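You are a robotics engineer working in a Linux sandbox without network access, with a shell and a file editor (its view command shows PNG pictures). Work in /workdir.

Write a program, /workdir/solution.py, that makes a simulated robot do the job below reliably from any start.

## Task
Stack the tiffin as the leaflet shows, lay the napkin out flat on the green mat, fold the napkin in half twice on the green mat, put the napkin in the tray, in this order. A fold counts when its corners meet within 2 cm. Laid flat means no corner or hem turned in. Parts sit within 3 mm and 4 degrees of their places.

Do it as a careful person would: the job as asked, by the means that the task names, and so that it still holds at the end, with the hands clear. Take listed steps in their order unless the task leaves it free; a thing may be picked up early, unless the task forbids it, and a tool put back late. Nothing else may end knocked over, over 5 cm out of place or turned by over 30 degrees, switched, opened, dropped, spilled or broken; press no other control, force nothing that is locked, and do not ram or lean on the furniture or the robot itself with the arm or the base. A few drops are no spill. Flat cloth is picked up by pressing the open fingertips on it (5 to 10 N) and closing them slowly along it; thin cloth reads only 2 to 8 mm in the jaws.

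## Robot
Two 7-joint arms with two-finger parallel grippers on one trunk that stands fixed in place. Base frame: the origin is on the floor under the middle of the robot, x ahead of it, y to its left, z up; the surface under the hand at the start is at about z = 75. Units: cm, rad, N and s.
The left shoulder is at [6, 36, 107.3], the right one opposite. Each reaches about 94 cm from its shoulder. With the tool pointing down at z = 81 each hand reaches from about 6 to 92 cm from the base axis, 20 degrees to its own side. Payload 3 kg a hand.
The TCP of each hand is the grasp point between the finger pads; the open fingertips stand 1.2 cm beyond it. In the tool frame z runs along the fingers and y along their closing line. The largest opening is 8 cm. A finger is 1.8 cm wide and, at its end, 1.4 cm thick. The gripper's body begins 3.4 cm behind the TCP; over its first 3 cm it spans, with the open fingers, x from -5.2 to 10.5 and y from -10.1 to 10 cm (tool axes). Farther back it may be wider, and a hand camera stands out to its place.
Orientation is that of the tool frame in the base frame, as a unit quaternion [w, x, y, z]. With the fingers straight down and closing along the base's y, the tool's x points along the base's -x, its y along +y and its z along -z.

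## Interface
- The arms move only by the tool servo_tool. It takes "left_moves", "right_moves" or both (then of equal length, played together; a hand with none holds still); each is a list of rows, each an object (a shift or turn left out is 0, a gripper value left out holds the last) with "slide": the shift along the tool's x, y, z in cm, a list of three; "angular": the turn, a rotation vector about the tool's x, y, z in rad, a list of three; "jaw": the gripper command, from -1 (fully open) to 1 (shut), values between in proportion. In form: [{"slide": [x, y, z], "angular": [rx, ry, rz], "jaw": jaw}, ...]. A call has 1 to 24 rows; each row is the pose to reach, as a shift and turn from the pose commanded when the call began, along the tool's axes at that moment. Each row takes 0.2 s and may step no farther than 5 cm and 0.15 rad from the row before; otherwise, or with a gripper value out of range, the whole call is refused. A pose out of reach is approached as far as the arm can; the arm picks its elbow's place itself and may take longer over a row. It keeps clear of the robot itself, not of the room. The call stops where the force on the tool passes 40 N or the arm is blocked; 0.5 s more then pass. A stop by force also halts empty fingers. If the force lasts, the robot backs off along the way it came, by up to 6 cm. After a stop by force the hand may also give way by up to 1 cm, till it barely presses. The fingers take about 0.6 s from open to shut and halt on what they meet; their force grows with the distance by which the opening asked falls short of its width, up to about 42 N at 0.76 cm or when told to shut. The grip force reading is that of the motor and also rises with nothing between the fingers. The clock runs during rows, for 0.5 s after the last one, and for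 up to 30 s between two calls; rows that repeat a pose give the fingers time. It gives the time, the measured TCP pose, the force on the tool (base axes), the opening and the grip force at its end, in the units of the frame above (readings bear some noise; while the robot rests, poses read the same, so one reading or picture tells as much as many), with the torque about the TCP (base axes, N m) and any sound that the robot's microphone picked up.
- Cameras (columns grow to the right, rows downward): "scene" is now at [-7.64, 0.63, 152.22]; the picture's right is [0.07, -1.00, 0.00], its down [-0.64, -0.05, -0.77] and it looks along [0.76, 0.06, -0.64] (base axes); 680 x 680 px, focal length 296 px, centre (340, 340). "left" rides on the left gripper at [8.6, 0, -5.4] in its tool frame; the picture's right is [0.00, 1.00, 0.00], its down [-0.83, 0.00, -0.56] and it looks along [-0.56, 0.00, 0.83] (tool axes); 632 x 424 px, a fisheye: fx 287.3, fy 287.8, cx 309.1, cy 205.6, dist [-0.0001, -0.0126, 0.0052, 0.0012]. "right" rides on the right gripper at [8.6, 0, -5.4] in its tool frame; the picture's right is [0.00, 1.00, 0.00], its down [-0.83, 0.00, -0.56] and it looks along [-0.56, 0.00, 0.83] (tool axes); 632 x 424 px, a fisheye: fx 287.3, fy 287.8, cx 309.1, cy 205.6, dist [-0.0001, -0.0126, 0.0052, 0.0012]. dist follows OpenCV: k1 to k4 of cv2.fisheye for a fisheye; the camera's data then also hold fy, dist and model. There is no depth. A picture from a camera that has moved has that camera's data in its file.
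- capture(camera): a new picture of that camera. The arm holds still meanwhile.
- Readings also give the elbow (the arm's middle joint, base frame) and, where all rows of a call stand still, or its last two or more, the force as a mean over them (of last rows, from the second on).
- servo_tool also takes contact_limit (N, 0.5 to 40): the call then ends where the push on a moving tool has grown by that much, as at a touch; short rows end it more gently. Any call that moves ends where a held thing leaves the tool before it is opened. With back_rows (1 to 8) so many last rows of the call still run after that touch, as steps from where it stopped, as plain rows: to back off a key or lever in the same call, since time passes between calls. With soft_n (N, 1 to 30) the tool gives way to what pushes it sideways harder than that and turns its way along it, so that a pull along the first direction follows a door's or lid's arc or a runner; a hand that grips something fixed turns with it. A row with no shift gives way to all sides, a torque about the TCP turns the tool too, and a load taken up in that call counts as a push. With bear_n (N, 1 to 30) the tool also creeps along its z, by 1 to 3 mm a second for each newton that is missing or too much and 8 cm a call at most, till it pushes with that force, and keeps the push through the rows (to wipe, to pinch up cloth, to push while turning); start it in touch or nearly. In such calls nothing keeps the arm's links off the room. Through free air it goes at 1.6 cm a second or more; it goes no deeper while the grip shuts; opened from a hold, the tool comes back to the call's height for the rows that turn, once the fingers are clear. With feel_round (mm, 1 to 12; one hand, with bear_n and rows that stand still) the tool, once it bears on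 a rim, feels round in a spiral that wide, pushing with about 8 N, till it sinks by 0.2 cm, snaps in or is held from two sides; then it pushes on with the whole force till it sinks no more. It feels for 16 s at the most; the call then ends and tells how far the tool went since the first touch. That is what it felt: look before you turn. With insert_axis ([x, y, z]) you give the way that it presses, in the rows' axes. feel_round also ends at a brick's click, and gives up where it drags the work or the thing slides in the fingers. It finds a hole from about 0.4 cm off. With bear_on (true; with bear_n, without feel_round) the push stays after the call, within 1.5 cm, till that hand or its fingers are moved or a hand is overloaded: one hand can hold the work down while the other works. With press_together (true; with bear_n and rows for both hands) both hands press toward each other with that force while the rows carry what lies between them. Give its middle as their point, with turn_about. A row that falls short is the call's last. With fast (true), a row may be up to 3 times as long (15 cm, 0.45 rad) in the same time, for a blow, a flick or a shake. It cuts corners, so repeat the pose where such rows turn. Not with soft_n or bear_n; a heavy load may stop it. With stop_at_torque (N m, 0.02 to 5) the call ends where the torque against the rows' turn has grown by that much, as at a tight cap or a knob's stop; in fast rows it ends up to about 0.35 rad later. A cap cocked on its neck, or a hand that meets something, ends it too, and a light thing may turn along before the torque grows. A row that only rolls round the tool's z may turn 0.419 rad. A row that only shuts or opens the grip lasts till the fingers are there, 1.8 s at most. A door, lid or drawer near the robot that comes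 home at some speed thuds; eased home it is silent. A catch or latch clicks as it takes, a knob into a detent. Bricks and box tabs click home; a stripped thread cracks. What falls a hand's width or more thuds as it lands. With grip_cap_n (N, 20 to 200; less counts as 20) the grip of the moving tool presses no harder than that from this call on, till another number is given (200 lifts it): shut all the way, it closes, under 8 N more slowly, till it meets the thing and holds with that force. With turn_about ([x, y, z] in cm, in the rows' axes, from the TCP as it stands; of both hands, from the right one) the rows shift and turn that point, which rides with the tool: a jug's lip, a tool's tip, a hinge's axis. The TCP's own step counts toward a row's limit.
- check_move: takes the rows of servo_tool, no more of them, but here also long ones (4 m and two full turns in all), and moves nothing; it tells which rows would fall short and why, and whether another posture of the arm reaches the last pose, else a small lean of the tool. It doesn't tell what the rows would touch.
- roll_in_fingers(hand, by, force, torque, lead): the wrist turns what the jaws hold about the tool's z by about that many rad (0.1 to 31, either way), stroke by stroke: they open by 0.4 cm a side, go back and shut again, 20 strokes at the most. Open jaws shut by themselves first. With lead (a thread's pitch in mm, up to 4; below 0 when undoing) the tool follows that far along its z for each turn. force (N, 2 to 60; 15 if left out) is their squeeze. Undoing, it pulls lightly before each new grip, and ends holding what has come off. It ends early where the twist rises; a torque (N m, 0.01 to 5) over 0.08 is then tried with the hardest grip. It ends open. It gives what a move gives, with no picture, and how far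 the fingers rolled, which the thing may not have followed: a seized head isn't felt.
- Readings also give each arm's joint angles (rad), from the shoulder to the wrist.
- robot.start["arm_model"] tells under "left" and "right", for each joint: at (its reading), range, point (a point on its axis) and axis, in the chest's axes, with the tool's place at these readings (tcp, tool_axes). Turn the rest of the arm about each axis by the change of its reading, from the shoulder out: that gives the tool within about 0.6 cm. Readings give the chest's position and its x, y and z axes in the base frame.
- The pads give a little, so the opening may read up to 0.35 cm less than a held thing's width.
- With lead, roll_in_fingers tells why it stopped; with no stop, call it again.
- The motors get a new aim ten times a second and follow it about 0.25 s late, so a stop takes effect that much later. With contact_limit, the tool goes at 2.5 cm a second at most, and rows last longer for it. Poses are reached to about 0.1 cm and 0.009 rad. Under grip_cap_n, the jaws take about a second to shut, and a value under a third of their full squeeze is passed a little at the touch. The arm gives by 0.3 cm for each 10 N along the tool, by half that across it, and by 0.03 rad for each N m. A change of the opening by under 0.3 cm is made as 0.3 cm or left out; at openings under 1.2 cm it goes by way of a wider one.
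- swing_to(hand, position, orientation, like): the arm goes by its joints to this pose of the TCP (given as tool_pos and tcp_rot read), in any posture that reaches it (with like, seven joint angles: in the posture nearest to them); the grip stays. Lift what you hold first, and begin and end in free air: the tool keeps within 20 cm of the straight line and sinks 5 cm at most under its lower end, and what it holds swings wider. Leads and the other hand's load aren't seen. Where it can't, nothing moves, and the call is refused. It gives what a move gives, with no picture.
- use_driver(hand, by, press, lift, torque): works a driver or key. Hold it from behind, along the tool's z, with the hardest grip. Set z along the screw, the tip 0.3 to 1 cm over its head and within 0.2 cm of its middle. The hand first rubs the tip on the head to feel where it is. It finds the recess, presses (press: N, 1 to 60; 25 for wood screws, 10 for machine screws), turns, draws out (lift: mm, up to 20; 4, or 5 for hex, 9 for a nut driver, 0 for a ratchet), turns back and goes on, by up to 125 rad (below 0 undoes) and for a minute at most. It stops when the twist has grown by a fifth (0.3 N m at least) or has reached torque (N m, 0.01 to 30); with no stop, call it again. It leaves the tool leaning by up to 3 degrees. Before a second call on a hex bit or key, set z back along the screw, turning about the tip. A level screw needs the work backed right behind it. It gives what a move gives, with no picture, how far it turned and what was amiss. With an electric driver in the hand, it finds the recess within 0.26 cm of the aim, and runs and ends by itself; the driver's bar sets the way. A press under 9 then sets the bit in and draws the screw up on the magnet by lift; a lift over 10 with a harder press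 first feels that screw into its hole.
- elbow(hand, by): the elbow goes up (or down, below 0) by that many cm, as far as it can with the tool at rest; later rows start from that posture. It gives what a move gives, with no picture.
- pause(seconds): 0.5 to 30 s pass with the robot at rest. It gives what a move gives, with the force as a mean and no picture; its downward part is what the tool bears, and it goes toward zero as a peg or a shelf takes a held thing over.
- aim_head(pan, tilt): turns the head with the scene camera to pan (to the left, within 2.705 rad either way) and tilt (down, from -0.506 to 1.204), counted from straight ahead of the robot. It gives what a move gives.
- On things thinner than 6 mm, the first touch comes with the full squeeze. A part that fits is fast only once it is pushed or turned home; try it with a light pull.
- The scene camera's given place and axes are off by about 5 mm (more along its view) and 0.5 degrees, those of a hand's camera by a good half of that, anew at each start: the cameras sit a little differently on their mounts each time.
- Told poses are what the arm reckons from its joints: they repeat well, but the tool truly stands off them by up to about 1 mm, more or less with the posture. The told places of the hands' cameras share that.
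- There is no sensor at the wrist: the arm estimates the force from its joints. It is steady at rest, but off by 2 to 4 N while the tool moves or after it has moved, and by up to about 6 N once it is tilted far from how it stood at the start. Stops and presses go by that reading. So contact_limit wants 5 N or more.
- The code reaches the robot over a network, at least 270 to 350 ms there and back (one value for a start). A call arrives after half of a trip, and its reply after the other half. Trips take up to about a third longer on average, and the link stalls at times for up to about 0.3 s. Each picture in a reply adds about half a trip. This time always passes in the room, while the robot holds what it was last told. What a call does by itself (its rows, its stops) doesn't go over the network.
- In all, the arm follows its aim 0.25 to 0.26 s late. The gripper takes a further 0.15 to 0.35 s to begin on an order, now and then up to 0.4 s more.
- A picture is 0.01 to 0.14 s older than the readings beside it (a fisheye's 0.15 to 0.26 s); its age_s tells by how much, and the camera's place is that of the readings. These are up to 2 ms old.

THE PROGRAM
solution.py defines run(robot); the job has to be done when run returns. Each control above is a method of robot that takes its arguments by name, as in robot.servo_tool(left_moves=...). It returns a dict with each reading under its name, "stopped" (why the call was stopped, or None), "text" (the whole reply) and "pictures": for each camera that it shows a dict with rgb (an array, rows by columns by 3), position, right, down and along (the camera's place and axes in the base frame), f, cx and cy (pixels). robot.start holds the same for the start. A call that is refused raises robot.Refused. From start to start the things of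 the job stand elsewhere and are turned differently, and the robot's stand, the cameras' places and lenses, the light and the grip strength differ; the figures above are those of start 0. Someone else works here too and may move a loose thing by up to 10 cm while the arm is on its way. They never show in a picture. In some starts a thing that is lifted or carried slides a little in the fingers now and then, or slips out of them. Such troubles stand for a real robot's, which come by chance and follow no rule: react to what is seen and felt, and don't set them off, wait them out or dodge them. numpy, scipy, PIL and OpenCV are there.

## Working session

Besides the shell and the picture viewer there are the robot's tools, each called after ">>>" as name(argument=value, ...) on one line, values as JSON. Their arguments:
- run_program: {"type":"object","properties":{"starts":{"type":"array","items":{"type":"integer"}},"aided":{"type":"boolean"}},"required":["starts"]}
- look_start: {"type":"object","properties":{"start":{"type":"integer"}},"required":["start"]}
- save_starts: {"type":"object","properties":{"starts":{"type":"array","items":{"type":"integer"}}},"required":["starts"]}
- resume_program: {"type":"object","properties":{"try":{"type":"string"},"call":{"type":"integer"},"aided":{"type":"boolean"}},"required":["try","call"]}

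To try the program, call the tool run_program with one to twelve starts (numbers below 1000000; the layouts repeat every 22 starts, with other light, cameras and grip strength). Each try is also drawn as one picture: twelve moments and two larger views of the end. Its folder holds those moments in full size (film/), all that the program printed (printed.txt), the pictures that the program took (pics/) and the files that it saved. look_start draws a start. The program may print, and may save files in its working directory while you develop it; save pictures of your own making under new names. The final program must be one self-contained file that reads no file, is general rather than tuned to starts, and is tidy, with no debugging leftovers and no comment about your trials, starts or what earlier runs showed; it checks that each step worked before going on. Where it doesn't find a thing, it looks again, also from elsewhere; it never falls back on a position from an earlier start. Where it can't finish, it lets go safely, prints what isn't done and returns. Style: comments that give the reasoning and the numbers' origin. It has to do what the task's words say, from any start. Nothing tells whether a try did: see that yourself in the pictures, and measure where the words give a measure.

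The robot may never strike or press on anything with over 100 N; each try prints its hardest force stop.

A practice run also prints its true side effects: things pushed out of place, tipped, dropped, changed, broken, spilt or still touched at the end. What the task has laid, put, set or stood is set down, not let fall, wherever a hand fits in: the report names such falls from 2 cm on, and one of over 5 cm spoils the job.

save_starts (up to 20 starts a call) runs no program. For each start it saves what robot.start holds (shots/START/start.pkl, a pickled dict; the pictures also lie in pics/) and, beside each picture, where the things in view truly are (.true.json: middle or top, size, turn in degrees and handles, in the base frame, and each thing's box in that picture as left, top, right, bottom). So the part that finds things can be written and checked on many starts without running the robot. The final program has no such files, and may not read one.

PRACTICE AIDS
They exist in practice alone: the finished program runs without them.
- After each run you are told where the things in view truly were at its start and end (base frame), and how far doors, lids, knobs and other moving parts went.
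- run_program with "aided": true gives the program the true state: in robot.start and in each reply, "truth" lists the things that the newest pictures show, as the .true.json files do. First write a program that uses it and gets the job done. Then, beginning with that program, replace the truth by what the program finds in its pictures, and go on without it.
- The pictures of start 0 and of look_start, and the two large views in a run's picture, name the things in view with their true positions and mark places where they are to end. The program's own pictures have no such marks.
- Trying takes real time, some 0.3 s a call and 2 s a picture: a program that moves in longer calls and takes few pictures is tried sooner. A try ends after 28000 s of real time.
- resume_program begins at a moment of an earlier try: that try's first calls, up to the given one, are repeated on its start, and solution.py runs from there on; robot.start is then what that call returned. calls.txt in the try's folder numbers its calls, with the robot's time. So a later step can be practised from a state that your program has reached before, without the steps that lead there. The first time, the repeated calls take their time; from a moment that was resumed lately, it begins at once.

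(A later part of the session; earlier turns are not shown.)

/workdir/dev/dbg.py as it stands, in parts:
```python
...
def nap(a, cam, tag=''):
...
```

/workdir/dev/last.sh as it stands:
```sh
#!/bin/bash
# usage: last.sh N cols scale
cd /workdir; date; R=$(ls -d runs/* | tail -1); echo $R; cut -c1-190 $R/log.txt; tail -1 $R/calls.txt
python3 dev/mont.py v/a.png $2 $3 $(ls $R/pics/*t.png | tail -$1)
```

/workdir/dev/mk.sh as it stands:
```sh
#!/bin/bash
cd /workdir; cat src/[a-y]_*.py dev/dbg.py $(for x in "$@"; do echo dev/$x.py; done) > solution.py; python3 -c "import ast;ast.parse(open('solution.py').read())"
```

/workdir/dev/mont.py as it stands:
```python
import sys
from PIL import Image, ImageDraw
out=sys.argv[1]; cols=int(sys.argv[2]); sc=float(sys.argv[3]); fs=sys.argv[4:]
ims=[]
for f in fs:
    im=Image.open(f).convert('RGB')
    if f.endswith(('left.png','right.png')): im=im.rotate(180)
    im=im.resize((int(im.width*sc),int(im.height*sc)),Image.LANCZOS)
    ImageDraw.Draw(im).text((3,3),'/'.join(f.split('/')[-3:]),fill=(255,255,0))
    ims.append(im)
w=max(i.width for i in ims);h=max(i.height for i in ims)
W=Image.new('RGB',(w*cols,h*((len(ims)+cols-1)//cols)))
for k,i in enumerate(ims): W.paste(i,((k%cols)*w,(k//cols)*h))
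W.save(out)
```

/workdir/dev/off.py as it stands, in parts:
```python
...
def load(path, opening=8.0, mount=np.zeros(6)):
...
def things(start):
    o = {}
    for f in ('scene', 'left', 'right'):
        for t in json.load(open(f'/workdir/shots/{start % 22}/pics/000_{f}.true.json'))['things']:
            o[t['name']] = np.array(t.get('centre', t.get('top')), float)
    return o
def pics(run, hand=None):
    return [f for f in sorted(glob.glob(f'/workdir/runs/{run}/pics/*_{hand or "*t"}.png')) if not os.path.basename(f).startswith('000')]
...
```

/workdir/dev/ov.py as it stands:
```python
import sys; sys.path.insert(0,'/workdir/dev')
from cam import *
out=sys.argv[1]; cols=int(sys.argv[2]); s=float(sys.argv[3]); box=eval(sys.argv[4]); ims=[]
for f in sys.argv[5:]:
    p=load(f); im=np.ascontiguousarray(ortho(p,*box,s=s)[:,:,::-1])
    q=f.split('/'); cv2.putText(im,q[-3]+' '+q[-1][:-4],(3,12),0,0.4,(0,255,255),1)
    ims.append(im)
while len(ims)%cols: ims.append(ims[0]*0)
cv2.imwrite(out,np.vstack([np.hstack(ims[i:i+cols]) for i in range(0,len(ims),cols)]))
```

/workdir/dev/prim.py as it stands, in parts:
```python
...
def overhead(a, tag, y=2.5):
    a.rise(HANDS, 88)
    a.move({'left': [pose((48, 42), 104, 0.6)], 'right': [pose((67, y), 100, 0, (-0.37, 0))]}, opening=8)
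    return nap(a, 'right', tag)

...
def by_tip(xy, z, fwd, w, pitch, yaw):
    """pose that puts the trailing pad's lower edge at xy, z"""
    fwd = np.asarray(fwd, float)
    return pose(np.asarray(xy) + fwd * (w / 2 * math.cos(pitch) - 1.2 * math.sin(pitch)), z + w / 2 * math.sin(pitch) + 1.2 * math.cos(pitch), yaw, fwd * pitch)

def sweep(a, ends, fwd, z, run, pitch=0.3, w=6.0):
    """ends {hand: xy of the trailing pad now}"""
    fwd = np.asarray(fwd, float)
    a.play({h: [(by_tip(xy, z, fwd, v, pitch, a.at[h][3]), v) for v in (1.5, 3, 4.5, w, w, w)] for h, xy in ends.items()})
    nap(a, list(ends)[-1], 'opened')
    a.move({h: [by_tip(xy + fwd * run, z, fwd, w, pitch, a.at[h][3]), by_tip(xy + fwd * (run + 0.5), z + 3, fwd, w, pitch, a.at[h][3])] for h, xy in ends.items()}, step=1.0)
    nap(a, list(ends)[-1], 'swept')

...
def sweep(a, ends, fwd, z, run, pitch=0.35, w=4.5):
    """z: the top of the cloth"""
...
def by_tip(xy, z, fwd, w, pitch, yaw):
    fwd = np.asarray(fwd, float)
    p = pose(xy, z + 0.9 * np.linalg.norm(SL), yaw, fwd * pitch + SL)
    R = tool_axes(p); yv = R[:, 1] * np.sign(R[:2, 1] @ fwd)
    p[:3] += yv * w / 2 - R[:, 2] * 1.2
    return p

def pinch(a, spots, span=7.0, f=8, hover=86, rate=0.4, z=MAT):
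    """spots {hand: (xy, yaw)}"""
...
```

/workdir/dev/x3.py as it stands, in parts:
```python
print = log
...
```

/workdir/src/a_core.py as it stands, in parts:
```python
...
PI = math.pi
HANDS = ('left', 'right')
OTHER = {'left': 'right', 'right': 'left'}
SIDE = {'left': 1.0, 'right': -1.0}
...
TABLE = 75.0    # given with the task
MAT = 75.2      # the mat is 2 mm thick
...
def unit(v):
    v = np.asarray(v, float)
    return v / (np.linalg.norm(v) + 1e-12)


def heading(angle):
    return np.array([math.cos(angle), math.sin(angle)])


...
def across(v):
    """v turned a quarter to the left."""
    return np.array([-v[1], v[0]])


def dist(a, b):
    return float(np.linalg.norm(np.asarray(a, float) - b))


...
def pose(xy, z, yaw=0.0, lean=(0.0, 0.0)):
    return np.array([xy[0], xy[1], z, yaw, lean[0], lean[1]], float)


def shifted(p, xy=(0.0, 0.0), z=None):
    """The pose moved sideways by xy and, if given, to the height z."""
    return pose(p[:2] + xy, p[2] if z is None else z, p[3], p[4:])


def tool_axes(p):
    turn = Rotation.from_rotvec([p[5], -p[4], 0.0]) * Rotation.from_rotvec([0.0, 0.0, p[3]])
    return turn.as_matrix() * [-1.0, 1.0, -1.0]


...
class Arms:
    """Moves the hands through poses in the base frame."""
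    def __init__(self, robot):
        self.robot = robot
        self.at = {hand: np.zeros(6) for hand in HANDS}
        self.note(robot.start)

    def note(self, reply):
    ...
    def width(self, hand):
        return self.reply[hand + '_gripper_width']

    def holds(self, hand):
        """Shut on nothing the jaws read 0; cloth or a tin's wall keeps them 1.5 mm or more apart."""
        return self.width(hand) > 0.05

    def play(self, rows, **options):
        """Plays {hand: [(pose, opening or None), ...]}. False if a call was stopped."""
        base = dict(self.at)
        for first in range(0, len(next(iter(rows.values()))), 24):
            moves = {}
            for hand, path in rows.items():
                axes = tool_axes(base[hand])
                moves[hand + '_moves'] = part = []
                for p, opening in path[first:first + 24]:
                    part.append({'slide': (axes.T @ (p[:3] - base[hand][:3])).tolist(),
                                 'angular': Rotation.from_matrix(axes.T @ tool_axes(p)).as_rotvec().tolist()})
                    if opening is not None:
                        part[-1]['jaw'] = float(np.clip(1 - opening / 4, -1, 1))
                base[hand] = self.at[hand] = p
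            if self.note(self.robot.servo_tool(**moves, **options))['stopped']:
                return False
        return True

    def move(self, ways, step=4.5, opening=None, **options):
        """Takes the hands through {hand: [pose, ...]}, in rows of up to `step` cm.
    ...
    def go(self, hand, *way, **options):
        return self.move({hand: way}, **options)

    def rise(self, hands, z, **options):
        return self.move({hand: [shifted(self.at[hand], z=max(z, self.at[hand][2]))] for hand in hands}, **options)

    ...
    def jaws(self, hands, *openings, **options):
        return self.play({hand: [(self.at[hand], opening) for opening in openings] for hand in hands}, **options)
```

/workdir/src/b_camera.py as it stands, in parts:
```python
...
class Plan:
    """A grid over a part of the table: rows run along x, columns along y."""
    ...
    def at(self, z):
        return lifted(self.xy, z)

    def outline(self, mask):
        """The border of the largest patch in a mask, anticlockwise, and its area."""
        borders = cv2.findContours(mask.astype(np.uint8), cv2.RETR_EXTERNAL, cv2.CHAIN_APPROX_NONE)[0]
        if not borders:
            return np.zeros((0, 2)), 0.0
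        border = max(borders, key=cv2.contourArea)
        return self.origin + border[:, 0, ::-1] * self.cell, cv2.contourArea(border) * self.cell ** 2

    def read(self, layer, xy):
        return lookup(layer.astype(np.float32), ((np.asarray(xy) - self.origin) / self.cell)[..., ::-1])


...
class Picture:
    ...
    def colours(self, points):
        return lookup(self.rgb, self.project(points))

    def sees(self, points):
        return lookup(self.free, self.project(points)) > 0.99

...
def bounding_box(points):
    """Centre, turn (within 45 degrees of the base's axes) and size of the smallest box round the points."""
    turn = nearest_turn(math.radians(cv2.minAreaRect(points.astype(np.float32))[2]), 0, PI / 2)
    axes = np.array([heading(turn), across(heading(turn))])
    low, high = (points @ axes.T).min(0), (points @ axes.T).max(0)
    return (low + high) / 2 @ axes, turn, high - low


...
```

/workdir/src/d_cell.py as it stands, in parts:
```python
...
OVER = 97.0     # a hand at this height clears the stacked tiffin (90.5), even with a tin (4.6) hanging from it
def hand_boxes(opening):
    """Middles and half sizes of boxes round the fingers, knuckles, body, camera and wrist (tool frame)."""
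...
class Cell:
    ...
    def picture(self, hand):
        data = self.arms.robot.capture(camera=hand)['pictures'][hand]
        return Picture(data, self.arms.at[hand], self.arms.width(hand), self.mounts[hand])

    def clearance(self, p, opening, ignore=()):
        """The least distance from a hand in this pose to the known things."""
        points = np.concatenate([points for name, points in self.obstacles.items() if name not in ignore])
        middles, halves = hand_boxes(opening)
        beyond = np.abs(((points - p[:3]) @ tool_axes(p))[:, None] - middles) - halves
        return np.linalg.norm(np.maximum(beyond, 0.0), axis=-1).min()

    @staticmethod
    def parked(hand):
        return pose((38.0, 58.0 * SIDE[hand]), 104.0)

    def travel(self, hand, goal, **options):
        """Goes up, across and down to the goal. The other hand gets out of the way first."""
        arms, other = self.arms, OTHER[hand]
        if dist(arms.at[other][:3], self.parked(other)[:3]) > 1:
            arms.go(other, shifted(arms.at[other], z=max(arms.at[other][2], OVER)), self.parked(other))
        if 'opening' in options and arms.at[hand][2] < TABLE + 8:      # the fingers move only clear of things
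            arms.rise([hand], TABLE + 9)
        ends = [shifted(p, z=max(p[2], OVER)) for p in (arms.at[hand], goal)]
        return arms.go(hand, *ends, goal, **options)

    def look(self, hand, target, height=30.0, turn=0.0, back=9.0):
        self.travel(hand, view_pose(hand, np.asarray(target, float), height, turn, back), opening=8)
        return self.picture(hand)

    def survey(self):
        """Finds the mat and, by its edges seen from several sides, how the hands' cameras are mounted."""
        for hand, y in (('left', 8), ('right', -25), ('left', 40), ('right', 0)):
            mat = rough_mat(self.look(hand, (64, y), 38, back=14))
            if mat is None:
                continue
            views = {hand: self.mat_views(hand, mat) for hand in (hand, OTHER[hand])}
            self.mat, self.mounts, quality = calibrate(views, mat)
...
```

View /workdir/v/a.png

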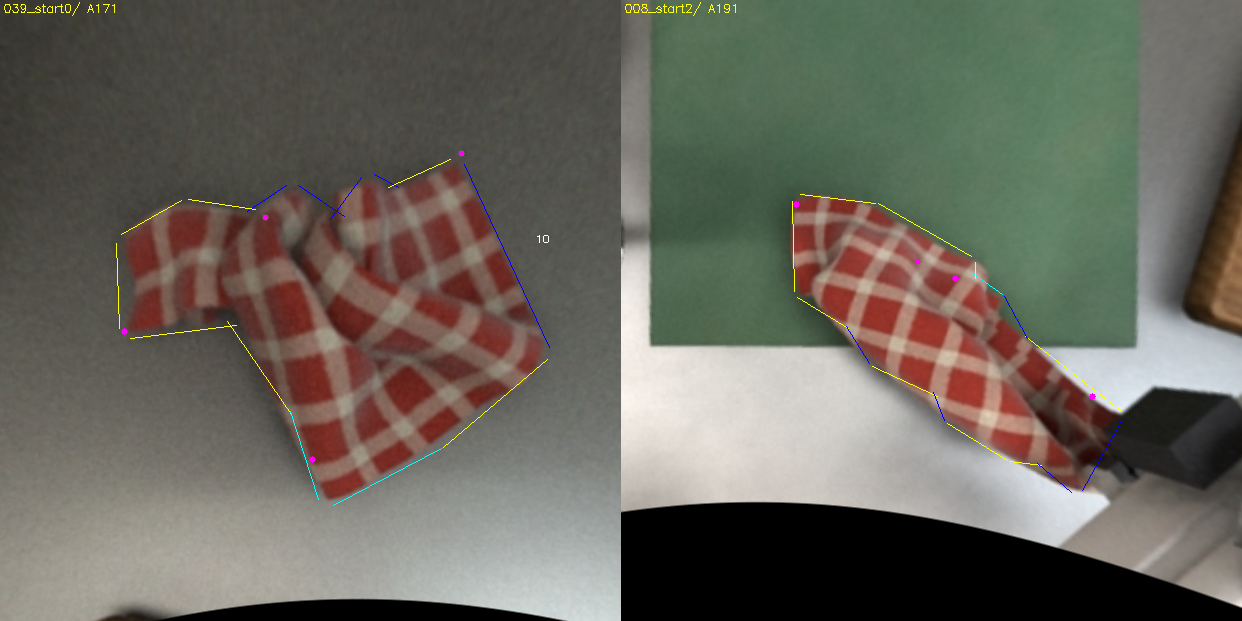

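```bash
cd /workdir; for r in 025 029 032 033 035 036 038; do echo "=== $r"; sed -n '/^def main/,$p' runs/${r}_start2/solution.py | tail -24 | cut -c1-200; grep NAP runs/${r}_start2/log.txt | tail -5 | cut -c1-170; done
```

```text
=== 025
   NAP dragged [[54.4, 13.6, 75.6], [78.3, 13.9, 75.4], [79.9, -13.1, 75.3], [57.0, -13.0, 76.0]] open 0.89 top 77.6 sides [23.9 27.  22.9 26.7]
   NAP scooped [[56.7, 13.2, 75.5], [78.4, 13.9, 75.3], [80.1, -12.8, 75.3], [58.9, -12.2, 76.1]] open 0.83 top 78.2 sides [21.7 26.8 21.2 25.5]
   NAP scooped [[56.7, 13.2, 75.5], [78.4, 13.9, 75.3], [80.1, -12.8, 75.3], [58.9, -12.2, 76.1]] open 0.83 top 78.2 sides [21.7 26.8 21.2 25.5]
   NAP up [[57.0, 12.6, 99.5], [60.9, 11.4, 77.8], [55.9, -14.4, 77.9], [56.9, -12.8, 100.2]] open 0.12 top 102.3 sides [22.1 26.3 22.4 25.4]
   NAP up [[57.0, 12.6, 99.5], [60.3, 12.0, 77.8], [57.2, -14.4, 77.8], [56.9, -12.8, 100.2]] open 0.12 top 102.3 sides [22.  26.6 22.5 25.4]
=== 029
   NAP scooped [[79.5, 13.8, 76.6], [58.0, 13.4, 75.3], [58.3, -13.0, 75.8], [80.8, -12.4, 75.9]] open 0.85 top 77.7 sides [21.5 26.4 22.5 26.2]
   NAP turned [[79.5, 13.8, 76.6], [74.0, 12.9, 76.5], [75.1, -12.3, 76.9], [80.8, -12.4, 75.9]] open 0.52 top 78.2 sides [ 5.6 25.2  5.8 26.2]
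   NAP opened [[79.5, 13.8, 76.6], [76.5, 13.1, 78.0], [78.5, -12.2, 76.5], [80.8, -12.4, 75.9]] open 0.52 top 78.0 sides [ 3.4 25.4  2.4 26.2]
   NAP swept [[79.6, 13.7, 76.5], [77.5, 13.3, 77.7], [78.7, -12.2, 76.4], [80.8, -12.4, 75.9]] open 0.52 top 77.7 sides [ 2.5 25.6  2.2 26.1]
   NAP half [[79.6, 13.7, 76.5], [77.5, 13.3, 77.7], [78.7, -12.2, 76.4], [80.8, -12.4, 75.9]] open 0.52 top 77.7 sides [ 2.5 25.6  2.2 26.1]
=== 032
   NAP turned [[79.9, 13.3, 76.5], [74.0, 13.2, 76.5], [72.8, -12.5, 76.4], [80.5, -12.6, 75.9]] open 0.46 top 78.9 sides [ 5.9 25.7  7.7 25.9]
   NAP opened [[79.9, 13.3, 76.5], [74.3, 13.1, 75.5], [73.9, -13.1, 76.3], [80.5, -12.6, 76.0]] open 0.44 top 78.0 sides [ 5.7 26.2  6.6 25.9]
   NAP swept [[80.3, 13.3, 76.3], [76.8, 13.2, 76.3], [79.2, -12.2, 76.9], [80.5, -12.6, 76.0]] open 0.45 top 78.0 sides [ 3.5 25.5  1.6 25.9]
   NAP patted [[80.5, 13.5, 76.2], [81.3, 12.9, 77.3], [80.2, -12.8, 75.7], [80.7, -12.5, 75.3]] open 0.47 top 77.3 sides [ 1.5 25.8  0.7 26. ]
   NAP half [[80.5, 13.5, 76.2], [81.3, 12.9, 77.3], [80.2, -12.8, 75.7], [80.7, -12.5, 75.3]] open 0.47 top 77.3 sides [ 1.5 25.8  0.7 26. ]
=== 033
   NAP turned [[80.4, 13.5, 76.2], [81.2, 12.9, 77.4], [78.4, 3.1, 76.5], [78.3, 3.0, 76.0]] open 0.26 top 79.7 sides [ 1.6 10.2  0.5 10.7]
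   NAP opened [[80.4, 13.5, 76.2], [81.2, 12.8, 77.4], [78.8, 3.3, 76.4], [78.3, 3.1, 76.0]] open 0.25 top 79.1 sides [ 1.6  9.8  0.7 10.6]
   NAP swept [[80.4, 13.5, 76.2], [81.2, 12.8, 77.4], [80.3, 9.8, 78.5], [78.9, 5.0, 76.6]] open 0.25 top 79.7 sides [1.6 3.3 5.3 8.6]
   NAP patted [[80.5, 13.5, 76.2], [81.2, 12.8, 77.4], [80.3, 9.5, 78.3], [79.3, 5.7, 77.3]] open 0.25 top 79.7 sides [1.6 3.5 4.1 8. ]
   NAP quarter [[80.5, 13.5, 76.2], [81.2, 12.8, 77.4], [80.3, 9.5, 78.3], [79.3, 5.7, 77.3]] open 0.25 top 79.7 sides [1.6 3.5 4.1 8. ]
=== 035
   NAP turned [[80.5, 13.5, 76.1], [81.2, 12.5, 77.3], [77.4, 5.3, 78.3], [74.0, 3.4, 76.2]] open 0.24 top 80.9 sides [ 1.7  8.2  4.4 12. ]
   NAP opened [[80.5, 13.5, 76.1], [81.5, 12.5, 77.2], [80.1, 14.9, 77.5], [74.7, 4.0, 77.2]] open 0.25 top 79.0 sides [ 1.8  2.8 12.2 11.2]
   NAP swept [[80.5, 13.5, 76.1], [81.5, 12.5, 77.2], [80.1, 14.9, 77.6], [74.1, 4.3, 76.1]] open 0.25 top 78.6 sides [ 1.8  2.8 12.3 11.2]
   NAP patted [[80.6, 13.5, 76.1], [81.5, 12.5, 77.1], [80.2, 14.9, 77.5], [74.2, 4.2, 76.1]] open 0.25 top 78.4 sides [ 1.7  2.8 12.3 11.3]
   NAP quarter [[80.6, 13.5, 76.1], [81.5, 12.5, 77.1], [80.2, 14.9, 77.5], [74.2, 4.2, 76.1]] open 0.25 top 78.4 sides [ 1.7  2.8 12.3 11.3]
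=== 036
   NAP pinched [[80.5, 13.5, 76.1], [81.1, 10.6, 76.5], [79.8, -9.9, 75.5], [80.5, -12.6, 75.5]] open 0.41 top 79.0 sides [ 3.  20.6  2.8 26.1]
   NAP up [[80.5, 13.5, 76.2], [81.2, 8.9, 76.3], [80.0, -9.0, 75.5], [80.5, -12.6, 75.5]] open 0.41 top 80.5 sides [ 4.7 18.   3.6 26.1]
   NAP up [[75.2, 11.6, 75.3], [75.0, 2.5, 79.5], [75.9, -1.2, 79.8], [72.8, -12.7, 75.4]] open 0.18 top 92.1 sides [10.   3.8 12.7 24.4]
   NAP side [[75.2, 11.6, 75.3], [74.9, 2.6, 79.5], [75.9, -1.1, 79.8], [72.8, -12.7, 75.4]] open 0.18 top 92.1 sides [ 9.9  3.8 12.8 24.4]
=== 038
   NAP ironed [[80.8, 13.5, 75.3], [81.9, 12.6, 76.0], [81.3, 13.0, 75.9], [81.3, 11.7, 76.3]] open 0.25 top 77.6 sides [1.6 0.7 1.4 2.1]
   NAP ironed [[80.8, 13.5, 75.6], [81.9, 12.6, 76.1], [81.4, 13.0, 76.1], [81.6, 11.6, 76.3]] open 0.25 top 76.7 sides [1.5 0.6 1.4 2.2]
   NAP ironed [[80.8, 13.6, 75.3], [82.1, 12.9, 75.3], [81.5, 14.9, 75.3], [81.4, 15.2, 76.0]] open 0.26 top 77.2 sides [1.5 2.1 0.8 1.8]
   NAP ironed [[80.8, 13.6, 75.3], [82.1, 13.4, 75.3], [81.8, 15.8, 75.3], [81.8, 16.4, 75.9]] open 0.26 top 77.8 sides [1.3 2.4 0.8 3. ]
   NAP end [[80.8, 13.5, 75.3], [82.1, 13.4, 75.3], [81.8, 15.8, 75.3], [81.8, 16.5, 76.0]] open 0.27 top 77.3 sides [1.3 2.4 1.  3.2]
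```

```bash
cd /workdir; for r in 026 032 037 038; do echo "=== $r"; tail -26 runs/${r}_start2/solution.py | sed -n '/^def [a-z_]*(robot/,$p' | cut -c1-220; done; grep NAP runs/037_start2/log.txt | cut -c1-170;  grep NAP runs/026_start2/log.txt | cut -c1-170; python3 dev/ov.py v/a.png 4 8 "(50,86,-16,20)" $(ls runs/029_start2/pics/134_right.png) $(ls runs/032_start2/pics/*t.png | tail -1) $(ls runs/037_start2/pics/*t.png | tail -1) runs/038_start2/pics/212_left.png
```

```text
=== 026
def run(robot):
    a = Arms(robot)
    o = np.array([-1.0, 0])
    s = 24.3
    both(a, [(56, 100), (58, 98), (74.5, 84.5)], 0.0, s, step=2); say(a, 'fwd')
    c = nap(a, 'right', 'fwd'); nap(a, 'left', 'fwd')
    F = {'left': c[1], 'right': c[2]}
    u = unit((c[1] - c[2])[:2]); o = across(u); mid = (c[1] + c[2])[:2] / 2
    a.move({h: [pose(mid + u * SIDE[h] * s / 2 - o * d, z, PI / 2) for d, z in ((11, 84.5), (4, 81), (0, 78.3))] for h in HANDS}, step=2); say(a, 'back')
    nap(a, 'right', 'back'); nap(a, 'left', 'back')
    pull_back(a, {h: o for h in HANDS}, 5.3, span=7)
    nap(a, 'right', 'rel'); nap(a, 'left', 'rel')
    overhead(a, 'end')
=== 032
def run(robot):
    a = Arms(robot)
    Y = PI / 2
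    c = nap(a, 'right', 'flat')
    a.move({'left': [pose((56, 20), 100, Y)], 'right': [pose((56, -11), 100, Y)]})
    u = unit((c[1] - c[2])[:2]); o = across(u)
    E = {'left': c[1, :2] - u * 3.5, 'right': c[2, :2] + u * 3.5}
    F = {'left': np.array([80.7, 13.8]) - u * 3.5, 'right': np.array([81.0, -13.2]) + u * 3.5}
    scoop(a, {h: (E[h], o, Y) for h in HANDS}, hover=94)
    nap(a, 'right', 'scooped')
    ends = {h: F[h] + o * 6.7 for h in HANDS}
    turn(a, ends, -o, 76.8, 6.5)
    nap(a, 'right', 'turned')
    sweep(a, ends, -o, 75.6, 4.7)
    c = overhead(a, 'half')
=== 037
def run(robot):
    a = Arms(robot)
    h = 'right'
    e = np.array([78.0, -12.8]); out = np.array([0, -1.0])
    a.go(h, pose((70, -8), 88, 0))
    scoop(a, {h: (e, out, 0)}, span=6.2, rate=0.3)
    nap(a, h, 'scooped')
    fwd = -out; SL[:] = 0.28, 0
    end = np.array([78.3, 13.3 - 6.7])
    turn(a, {h: end}, fwd, 77.2, 7); say(a, 'turned', [h])
    nap(a, h, 'turned')
    sweep(a, {h: end}, fwd, 76.0, 4.7); say(a, 'swept', [h])
    overhead(a, 'quarter')
=== 038
def run(robot):
    a = Arms(robot)
    a.go('right', pose((55, -25), 100, 0))
    h = 'left'
    a.go(h, pose((74, 15), 104, 0), pose((76, 5), 92, 0))
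    fwd = (0, 1)
    iron(a, h, (78.5, 3.0), fwd, 0, lean=(0.15, 0))
    iron(a, h, (71.5, 4.0), fwd, 0)
    iron(a, h, (78.5, 6.5), fwd, 0, lean=(0.1, 0))
    iron(a, h, (71.5, 6.5), fwd, 0)
    a.go(h, pose((70, 7), 98, 0, (-0.3, 0)), opening=8)
    nap(a, h, 'end')
   NAP scooped [[80.6, 13.5, 76.1], [81.3, 12.8, 77.3], [79.8, -6.8, 78.3], [80.4, -8.0, 75.3]] open 0.42 top 78.6 sides [ 1.6 19.7  3.3 21.5]
   NAP turned [[80.5, 13.5, 76.1], [81.3, 12.8, 77.3], [78.8, 5.9, 80.1], [80.2, 6.7, 76.4]] open 0.25 top 80.1 sides [1.6 7.9 4.  6.8]
   NAP opened [[80.5, 13.5, 76.1], [81.3, 12.8, 77.3], [80.8, 7.7, 78.6], [81.0, 6.9, 76.3]] open 0.24 top 79.6 sides [1.6 5.3 2.4 6.6]
   NAP swept [[80.5, 13.5, 76.1], [81.3, 12.8, 77.3], [79.9, 13.3, 76.6], [80.7, 9.1, 76.2]] open 0.24 top 78.7 sides [1.6 1.6 4.3 4.4]
   NAP patted [[80.7, 13.5, 76.0], [81.6, 12.8, 76.9], [80.5, 13.0, 76.2], [80.7, 9.1, 76.0]] open 0.24 top 78.7 sides [1.5 1.3 3.9 4.4]
   NAP quarter [[80.7, 13.5, 76.0], [81.6, 12.8, 76.9], [80.5, 13.0, 76.2], [80.7, 9.1, 76.0]] open 0.24 top 78.7 sides [1.5 1.3 3.9 4.4]
   NAP fwd [[74.5, 13.1, 83.4], [58.9, 12.2, 75.2], [56.5, -14.0, 75.4], [74.4, -13.1, 84.0]] open 0.67 top 86.1 sides [17.6 26.3 19.9 26.2]
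   NAP fwd [[74.5, 13.1, 83.4], [58.9, 12.2, 75.2], [56.5, -14.0, 75.4], [74.4, -13.1, 84.0]] open 0.67 top 86.1 sides [17.6 26.3 19.9 26.2]
   NAP back [[58.7, 12.1, 77.3], [58.9, 12.2, 75.2], [56.2, -14.1, 75.3], [56.6, -14.0, 77.9]] open 0.4 top 79.9 sides [ 2.1 26.4  2.6 26.2]
   NAP back [[58.7, 12.1, 77.3], [58.9, 12.2, 75.2], [56.2, -14.1, 75.3], [56.6, -14.0, 77.9]] open 0.4 top 79.9 sides [ 2.1 26.4  2.6 26.2]
   NAP rel [[60.9, 12.2, 75.7], [58.8, 11.8, 75.2], [56.2, -14.1, 75.3], [56.7, -14.4, 76.0]] open 0.47 top 77.2 sides [ 2.2 26.   0.9 26.9]
   NAP rel [[60.9, 12.2, 75.7], [58.8, 11.8, 75.2], [56.2, -14.1, 75.3], [56.7, -14.4, 76.0]] open 0.47 top 77.2 sides [ 2.2 26.   0.9 26.9]
   NAP end [[60.9, 12.2, 75.7], [58.8, 11.8, 75.2], [56.2, -14.1, 75.3], [56.7, -14.4, 76.0]] open 0.47 top 77.2 sides [ 2.2 26.   0.9 26.9]
```

View /workdir/v/a.png

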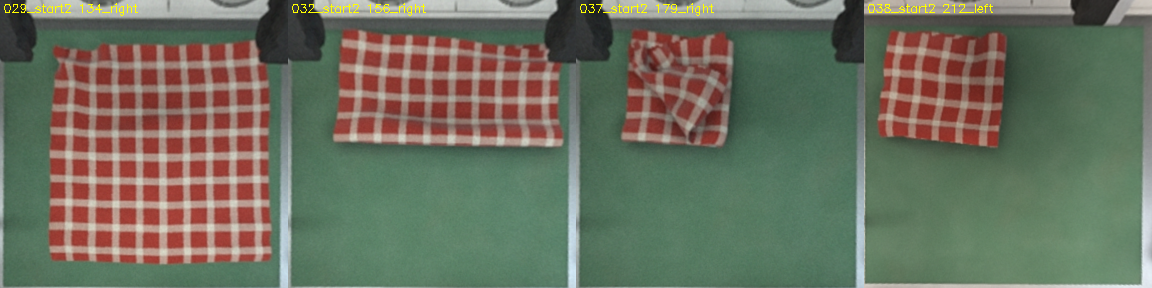

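```bash
cd /workdir; cat > dev/x5.py <<'E'
def main(robot):
    a = Arms(robot)
    Y = PI / 2
    c = nap(a, 'right', 'flat')
    a.move({'left': [pose((64, 20), 100, Y)], 'right': [pose((64, -11), 100, Y)]})
    L, R = (c[0, :2] + c[1, :2]) / 2, (c[2, :2] + c[3, :2]) / 2
    u = unit(L - R); f = -across(u)
    L = L - u * 2.3; R = R + u * 2.3
    pinch(a, {'left': (L, Y), 'right': (R, Y)}, span=6.0, hover=92)
    nap(a, 'right', 'pinched')
    a.rise(HANDS, 89, step=1.5)
    nap(a, 'right', 'up')
    E = {'left': np.array([75.5, L[1]]), 'right': np.array([75.5, R[1]])}
    F = np.array([1.0, 0])
    a.move({h: [by_tip(E[h] - F * d, z, F, 0, p, Y) for d, z, p in ((15, 88, 0), (13, 85.5, 0), (7.5, 80.5, 0.15), (2.5, 77.6, 0.3), (0, 76.6, 0.35))] for h in HANDS}, step=1.5)
    nap(a, 'right', 'laid')
    sweep(a, E, F, 75.6, 2.5)
    c = overhead(a, 'half')
    # fold 2 at the spine
    h = 'right'
    mid = np.array([76.3, c[:, 1].mean()])
    a.go(h, pose(mid, 90, 0, (0.1, 0)))
    pinch(a, {h: (mid, 0)}, span=7.5, hover=86)
    nap(a, h, 'pinched')
    a.go(h, shifted(a.at[h], (-2, 0), 82), step=1.5); nap(a, h, 'up')
    a.go(h, shifted(a.at[h], (-2, 0), 92), step=1.5); nap(a, h, 'up')
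    a.go('left', pose((62, 26), 100, -1.5, (0, -0.3))); nap(a, 'left', 'side')
    f = unit((0.5, -1.0)); p = a.at[h].copy()
    a.go(h, *[pose(p[:2] + f * d, z, 0) for d, z in ((-6, 92), (-3, 88), (4, 81), (9, 77.8))], step=1.5)
    nap(a, h, 'laid')
    a.jaws([h], 2, 4, 5, 5)
    a.rise([h], 90)
    overhead(a, 'quarter')
E
bash dev/mk.sh prim x5
```

```text
(no output)
```

>>> resume_program(try="029_start2", call=94, aided=true)

```text
start 2: the program ran to its end; ended at 311 s after 41 calls; force stops 0; side effects: none; picture: runs/046_start2/film.png
truly, at the start (base frame, cm): rice tin middle [56.4, 43.0, 77.3], turned -68.0 degrees; dal tin middle [72.5, 27.0, 77.3], turned -90.0 degrees; stew tin middle [70.7, 41.3, 77.3], turned -95.0 degrees; tiffin lid middle [84.5, 35.0, 76.7], turned -77.0 degrees; napkin middle [84.3, -33.9, 76.7], its own corners [[83.0, -24.0, 75.3], [88.5, -30.8, 75.1], [91.6, -40.3, 75.1], [76.8, -33.1, 75.1]], 26% lying open; green mat top [66.5, 2.5, 75.2], turned 90.0 degrees; tray top [59.4, -30.8, 75.5], turned -108.0 degrees; tray middle [59.4, -30.8, 76.4], turned -108.0 degrees; tiffin carrier middle [58.7, 27.0, 82.0], turned -90.0 degrees
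truly, at the end (base frame, cm): rice tin middle [56.4, 43.0, 77.3], turned -68.0 degrees; dal tin middle [72.5, 27.0, 77.3], turned -90.0 degrees; stew tin middle [70.7, 41.3, 77.3], turned -95.0 degrees; tiffin lid middle [84.5, 35.0, 76.7], turned -77.0 degrees; napkin middle [73.8, -2.3, 76.5], its own corners [[72.0, 5.6, 75.4], [64.3, 1.0, 75.3], [67.3, 2.5, 75.3], [72.4, 0.6, 75.2]], 26% lying open; green mat top [66.5, 2.5, 75.2], turned 90.0 degrees; tray top [59.4, -30.8, 75.5], turned -108.0 degrees; tiffin leaflet middle [93.7, 4.5, 88.3], turned -90.0 degrees; tiffin carrier middle [58.7, 27.0, 82.0], turned -90.0 degrees; spice scoop middle [59.0, 58.0, 75.5], turned -20.0 degrees; salt cup middle [58.0, 66.5, 77.0], turned -90.0 degrees; tray middle [59.4, -30.8, 76.4], turned -108.0 degrees; turmeric cup middle [58.0, 75.5, 77.0], turned -90.0 degrees
```

```bash
cd /workdir; rm -f v/a.png; bash dev/last.sh 12 4 0.5
```

```text
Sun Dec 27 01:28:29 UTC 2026
runs/046_start2
   NAP flat ((80.0 13.1 76.6) (53.7 13.8 75.3) (53.9 -13.4 75.5) (80.9 -12.3 75.9)) open 0.97 top 76.6 sides [26.3 27.2 27.  25.4]
pinch left t 236.5 [67.04 11.09 76.67  1.57  0.01 -0.  ] F (-4.6 -0.5 9.4) w 0.82 q7 1.84 
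pinch right t 236.5 [ 67.37 -10.58  76.54   1.57   0.01   0.  ] F (-2.2 1.8 8.9) w 0.2 q7 -1.06 
   NAP pinched ((78.9 13.6 76.6) (55.7 13.5 75.3) (56.6 -13.6 75.4) (79.0 -13.2 75.9)) open 0.87 top 77.2 sides [23.2 27.1 22.4 26.8]
   NAP up ((68.5 13.9 75.9) (67.6 13.2 76.9) (66.2 -13.7 78.1) (69.1 -12.8 75.6)) open 0.15 top 88.9 sides [ 1.5 27.   3.9 26.7]
   NAP laid ((65.5 14.5 75.3) (65.6 13.7 75.4) (65.9 -13.1 75.7) (64.7 -12.6 75.8)) open 0.44 top 78.0 sides [ 0.8 26.8  1.3 27.1]
   NAP opened ((65.8 14.3 75.3) (65.9 13.4 75.5) (67.1 -13.4 75.8) (65.9 -12.9 75.8)) open 0.5 top 76.4 sides [ 0.9 26.8  1.3 27.2]
   NAP swept ((65.8 14.3 75.3) (65.9 13.4 75.5) (67.2 -13.4 75.8) (65.9 -12.9 75.8)) open 0.5 top 76.4 sides [ 0.9 26.8  1.4 27.2]
   NAP patted ((65.8 14.3 75.3) (65.9 13.4 75.5) (67.1 -13.4 75.8) (65.9 -12.9 75.8)) open 0.5 top 76.4 sides [ 0.9 26.8  1.3 27.2]
   NAP half ((65.8 14.3 75.3) (65.9 13.4 75.5) (67.1 -13.4 75.8) (65.9 -12.9 75.8)) open 0.5 top 76.4 sides [ 0.9 26.8  1.3 27.2]
pinch right t 283.0 [76.46  0.43 76.58  0.    0.01 -0.  ] F (-2.3 -1.1 8.7) w 0.56 q7 0.47 
   NAP pinched ((66.3 14.1 75.3) (67.0 11.4 75.7) (68.5 -11.7 75.8) (66.4 -12.9 75.8)) open 0.41 top 80.0 sides [ 2.8 23.1  2.4 27. ]
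   NAP up ((67.2 13.8 75.3) (67.7 11.1 75.7) (68.8 -11.1 75.8) (67.2 -12.6 75.7)) open 0.37 top 82.6 sides [ 2.8 22.2  2.2 26.4]
   NAP up ((71.3 5.8 75.3) (65.9 0.9 78.6) (67.6 -2.5 78.3) (72.8 -2.8 75.3)) open 0.14 top 93.1 sides [8.  3.8 6.  8.7]
   NAP side ((71.4 5.8 75.3) (65.9 0.9 78.5) (67.5 -2.4 78.3) (72.8 -2.8 75.3)) open 0.14 top 93.1 sides [8.  3.7 6.1 8.7]
   NAP laid ((72.0 5.6 75.4) (64.9 1.1 75.3) (67.7 2.2 75.3) (72.4 0.6 75.2)) open 0.24 top 79.7 sides [8.4 3.  5.  5. ]
   NAP quarter ((72.0 5.6 75.4) (64.3 1.0 75.3) (67.3 2.5 75.3) (72.4 0.6 75.2)) open 0.26 top 78.7 sides [9.  3.4 5.4 5. ]
135 310.4 s capture
```

View /workdir/v/a.png

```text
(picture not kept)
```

```bash
cd /workdir; python3 - <<'E'
s=open('src/a_core.py').read()
s=s.replace('''        self.at = {hand: np.zeros(6) for hand in HANDS}
''','''        self.at = {hand: np.zeros(6) for hand in HANDS}
        self.shut = {hand: False for hand in HANDS}
''')
s=s.replace("return self.width(hand) > 0.05","return self.shut[hand] and self.width(hand) > 0.05")
s=s.replace('''                        part[-1]['jaw'] = float(np.clip(1 - opening / 4, -1, 1))
''','''                        part[-1]['jaw'] = float(np.clip(1 - opening / 4, -1, 1))
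                        self.shut[hand] = opening == 0
''')
open('src/a_core.py','w').write(s)

s=open('src/d_cell.py').read()
a=s.index('    def clearance'); b=s.index('    def look(')
s=s[:a]+'''    def clearance(self, p, opening, ignore=()):
        """The least distance from a hand in this pose to the known things, and from its body to the table."""
        points = np.concatenate([points for name, points in self.obstacles.items() if name not in ignore])
        middles, halves = hand_boxes(opening)
        axes = tool_axes(p)
        beyond = np.abs(((points - p[:3]) @ axes)[:, None] - middles) - halves
        lowest = p[2] + (middles @ axes[2] - halves @ np.abs(axes[2]))[2:].min()
        return min(np.linalg.norm(np.maximum(beyond, 0.0), axis=-1).min(), lowest - TABLE)

    @staticmethod
    def parked(hand):
        return pose((30.0, 64.0 * SIDE[hand]), 104.0)

    def park(self, hand):
        if dist(self.arms.at[hand][:3], self.parked(hand)[:3]) > 1:
            self.fly({hand: self.parked(hand)})

    def fly(self, goals, **options):
        """Takes the hands up, across and down to {hand: pose}."""
        arms = self.arms
        if 'opening' in options and min(arms.at[hand][2] for hand in goals) < TABLE + 8:
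            arms.rise(goals, TABLE + 9)     # the fingers move only clear of things
        return arms.move({hand: [shifted(p, z=max(p[2], OVER)) for p in (arms.at[hand], goal)] + [goal]
                          for hand, goal in goals.items()}, **options)

    def travel(self, hand, goal, **options):
        """Takes one hand to the goal. The other gets out of the way first, unless it holds something."""
        if not self.arms.holds(OTHER[hand]):
            self.park(OTHER[hand])
        return self.fly({hand: goal}, **options)

'''+s[b:]
open('src/d_cell.py','w').write(s)
E
cat > src/f_sight.py <<'E'


# ---------------------------------------------------------------- seeing the napkin and the tray

NAPKIN = 27.2       # its side, measured lying flat
TRAY = 21.0         # the tray's side, with walls 0.6 thick and 2.8 high round a floor 0.5 thick
TRAY_RIM, TRAY_FLOOR = TABLE + 2.8, TABLE + 0.5


def redness(rgb):
    """About 0.45 on the napkin's checks, and near 0 or below on steel, wood, food and the mat in any light."""
    r, g, b = np.moveaxis(rgb + 6.0, -1, 0)
    return (r - g) / (r + g) - (g - b) / (g + b)


def disc(radius):
    return cv2.getStructuringElement(cv2.MORPH_ELLIPSE, (2 * round(radius) + 1,) * 2)


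def edge_in_lane(border, through, out, width=0.9):
    """The farthest point along `out` that the border reaches within a lane through the given point."""
    offsets = border - through
    aside = np.abs(offsets @ across(out))
    return through + out * (offsets[aside <= max(width, aside.min())] @ out).max()


class Sight:
    """The napkin's outline as a picture shows it from above."""

    def __init__(self, picture, centre, z=MAT + 0.15):
        self.plan = plan = Plan(centre, 32.0, 0.125)
        seen = picture.sees(plan.at(z))
        self.red = cv2.GaussianBlur(redness(picture.colours(plan.at(z))) * seen, (0, 0), 0.8)
        checks = self.red[self.red > 0.15]
        level = 0.45 * np.percentile(checks, 75) if len(checks) > 300 else 1.0
        # The pale stripes between the checks are 0.9 wide.
        mask = cv2.morphologyEx((self.red > level).astype(np.uint8), cv2.MORPH_OPEN, disc(1))
        mask = cv2.morphologyEx(mask, cv2.MORPH_CLOSE, disc(1.0 / plan.cell))
        self.border, self.area = plan.outline(mask)
        self.found = self.area > 40
        if self.found:
            self.centre = self.border.mean(0)
            self.whole = plan.read(cv2.erode(seen.astype(np.uint8), disc(4), borderValue=0), self.border).min() > 0.5

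    def tip(self, out):
        """Where to take the end that sticks out this way: the middle of the outline's last 2.5 cm."""
        depth = self.border @ out
        end = self.border[depth > depth.max() - 2.5] @ across(out)
        return edge_in_lane(self.border, across(out) * (end.min() + end.max()) / 2 + out * depth.max(), out)


class Quad:
    """Four straight sides fitted to an outline.

    Side 0 faces the robot, then come the right, the far and the left side; side k runs from corner k to k + 1.
    """

    def __init__(self, border):
        self.border = border
        centre, turn, size = bounding_box(border)
        self.out, reach = [], []
        for k in range(4):
            out = heading(turn + PI + k * PI / 2)
            lanes = np.linspace(-0.35, 0.35, 15) * size[(k + 1) % 2]
            edge = np.array([edge_in_lane(border, centre + across(out) * lane, out, 0.3) for lane in lanes])
            slopes = [(b - a) @ out / ((b - a) @ across(out)) for a, b in itertools.combinations(edge, 2)]
            self.out.append(unit(out - across(out) * np.clip(np.median(slopes), -0.4, 0.4)))
            reach.append(np.median(edge @ self.out[k]))
        self.corners = np.array([np.linalg.solve([self.out[k - 1], self.out[k]], [reach[k - 1], reach[k]])
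                                 for k in range(4)])
        self.centre = self.corners.mean(0)
        self.lengths = np.linalg.norm(np.roll(self.corners, -1, 0) - self.corners, axis=1)
        self.gaps = np.linalg.norm(border - self.corners[:, None], axis=-1).min(1)      # corners turned in
        self.excess = (border @ np.transpose(self.out) - reach).max()                   # flaps sticking out

    def on_side(self, k, share):
        return self.corners[k] + (self.corners[(k + 1) % 4] - self.corners[k]) * share


def find_tray(picture, centre):
    """(middle, turn) of the tray, the one large orange-brown square on the table; or None."""
    plan = Plan(centre, 32.0, 0.2)
    rgb = cv2.GaussianBlur(picture.colours(plan.at(TRAY_RIM)), (0, 0), 1.0) + 6.0
    wood = (rgb[..., 0] > 1.75 * rgb[..., 2]) & (rgb[..., 0] > 1.15 * rgb[..., 1]) & (redness(rgb) < 0.15)
    border, area = plan.outline(ndimage.binary_opening(wood & picture.sees(plan.at(TRAY_RIM)), iterations=2))
    if area < 100:
        return None
    middle, turn, size = bounding_box(border)
    return (middle, turn) if np.abs(size - TRAY).max() < 1.8 else None
E
cat > dev/t13.py <<'E'
exec(open('/workdir/dev/off.py').read())
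for s in (0,1,3,5,6,7,10,12,13,16,19,21):
    f=[x for x in pics(f'039_start{s}','right')][-2]; p=load(f); T=things(s)['tray']
    pl=Plan(T[:2],7,0.5); c=p.colours(pl.at(75.5)).reshape(-1,3)+6
    tb=p.colours(Plan(T[:2]+(-4,-20),3,0.5).at(75)).reshape(-1,3)+6
    print(s,f[-13:],T,find_tray(p,T[:2]),np.percentile(c[:,0]/c[:,2],[5,50]),np.percentile(c[:,0]/c[:,1],[5,50]),np.percentile(redness(c),[50,95]),np.percentile(tb[:,0]/tb[:,2],95))
for f in ('029_start2/pics/134_right','046_start2/pics/159_right','038_start2/pics/212_left'):
    p=load('runs/'+f); S=Sight(p,(67,2)); Q=Quad(S.border); print(S.area,Q.corners.tolist().__repr__()[:0],Q.corners.ravel(),Q.lengths,Q.gaps,Q.excess)
E
python3 dev/t13.py | sed 's/array//g'
```

```text
0 021_right.png [ 56.5 -30.   76.4] (([ 56.85, -29.67]), -0.2691672892709627) [1.76 1.85] [1.28 1.31] [-0.03 -0.01] 0.9745799
1 020_right.png [ 60.5 -39.4  76.4] (([ 60.43, -39.14]), -0.04283082086341761) [1.85 1.94] [1.32 1.35] [-0.02 -0.01] 0.9789949
3 021_right.png [ 59.9 -28.2  76.4] (([ 60.11, -28.09]), -0.037020335997082654) [1.79 1.88] [1.3  1.33] [-0.03 -0.01] 0.9585069
5 021_right.png [ 60.7 -29.5  76.4] None [1.67 1.76] [1.23 1.26] [-0.05 -0.03] 0.93064207
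6 021_right.png [ 58.6 -17.7  76.4] (([ 58.65, -17.88]), 0.04758328176293425) [1.81 1.89] [1.3  1.33] [-0.03 -0.01] 0.93589044
7 021_right.png [ 52.4 -21.6  76.4] (([ 52.25, -21.84]), -0.49180908771921383) [1.85 1.95] [1.31 1.34] [-0.03 -0.02] 0.9649722
10 021_right.png [ 56.2 -30.4  76.4] None [1.66 1.75] [1.25 1.28] [-0.02 -0.  ] 0.8801046
12 021_right.png [ 57.9 -19.8  76.4] (([ 58.02, -19.78]), -0.12435430973043271) [1.74 1.82] [1.26 1.28] [-0.04 -0.03] 0.92190903
13 021_right.png [ 57.4 -31.5  76.4] (([ 57.41, -30.98]), 0.3339449210721004) [1.72 1.8 ] [1.24 1.27] [-0.05 -0.03] 0.9117312
16 021_right.png [ 60.8 -19.5  76.4] (([ 60.46, -19.27]), -0.1011033155173866) [1.86 1.96] [1.32 1.36] [-0.02 -0.  ] 1.0044119
19 021_right.png [ 54.8 -12.6  76.4] None [1.67 1.74] [1.22 1.24] [-0.05 -0.03] 0.8825327
21 021_right.png [ 58.2 -30.9  76.4] None [1.54 1.63] [1.21 1.23] [-0.03 -0.01] 0.9602751
694.671875  [ 53.5   13.86  53.49 -13.41  80.5  -13.16  79.69  13.06] [27.27 27.01 26.23 26.21] [0.62 0.21 2.84 0.08] 0.4951967611015533
347.40625  [ 64.75  13.93  64.75 -13.76  77.88 -13.29  77.88  13.33] [27.69 13.14 26.62 13.14] [0.89 1.25 1.76 0.38] 0.4987017503655977
188.2265625  [69.35 18.18 67.7   3.34 81.07  2.38 82.02 16.76] [14.93 13.41 14.41 12.75] [0.18 0.34 0.13 0.29] 0.6400496329936942
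```

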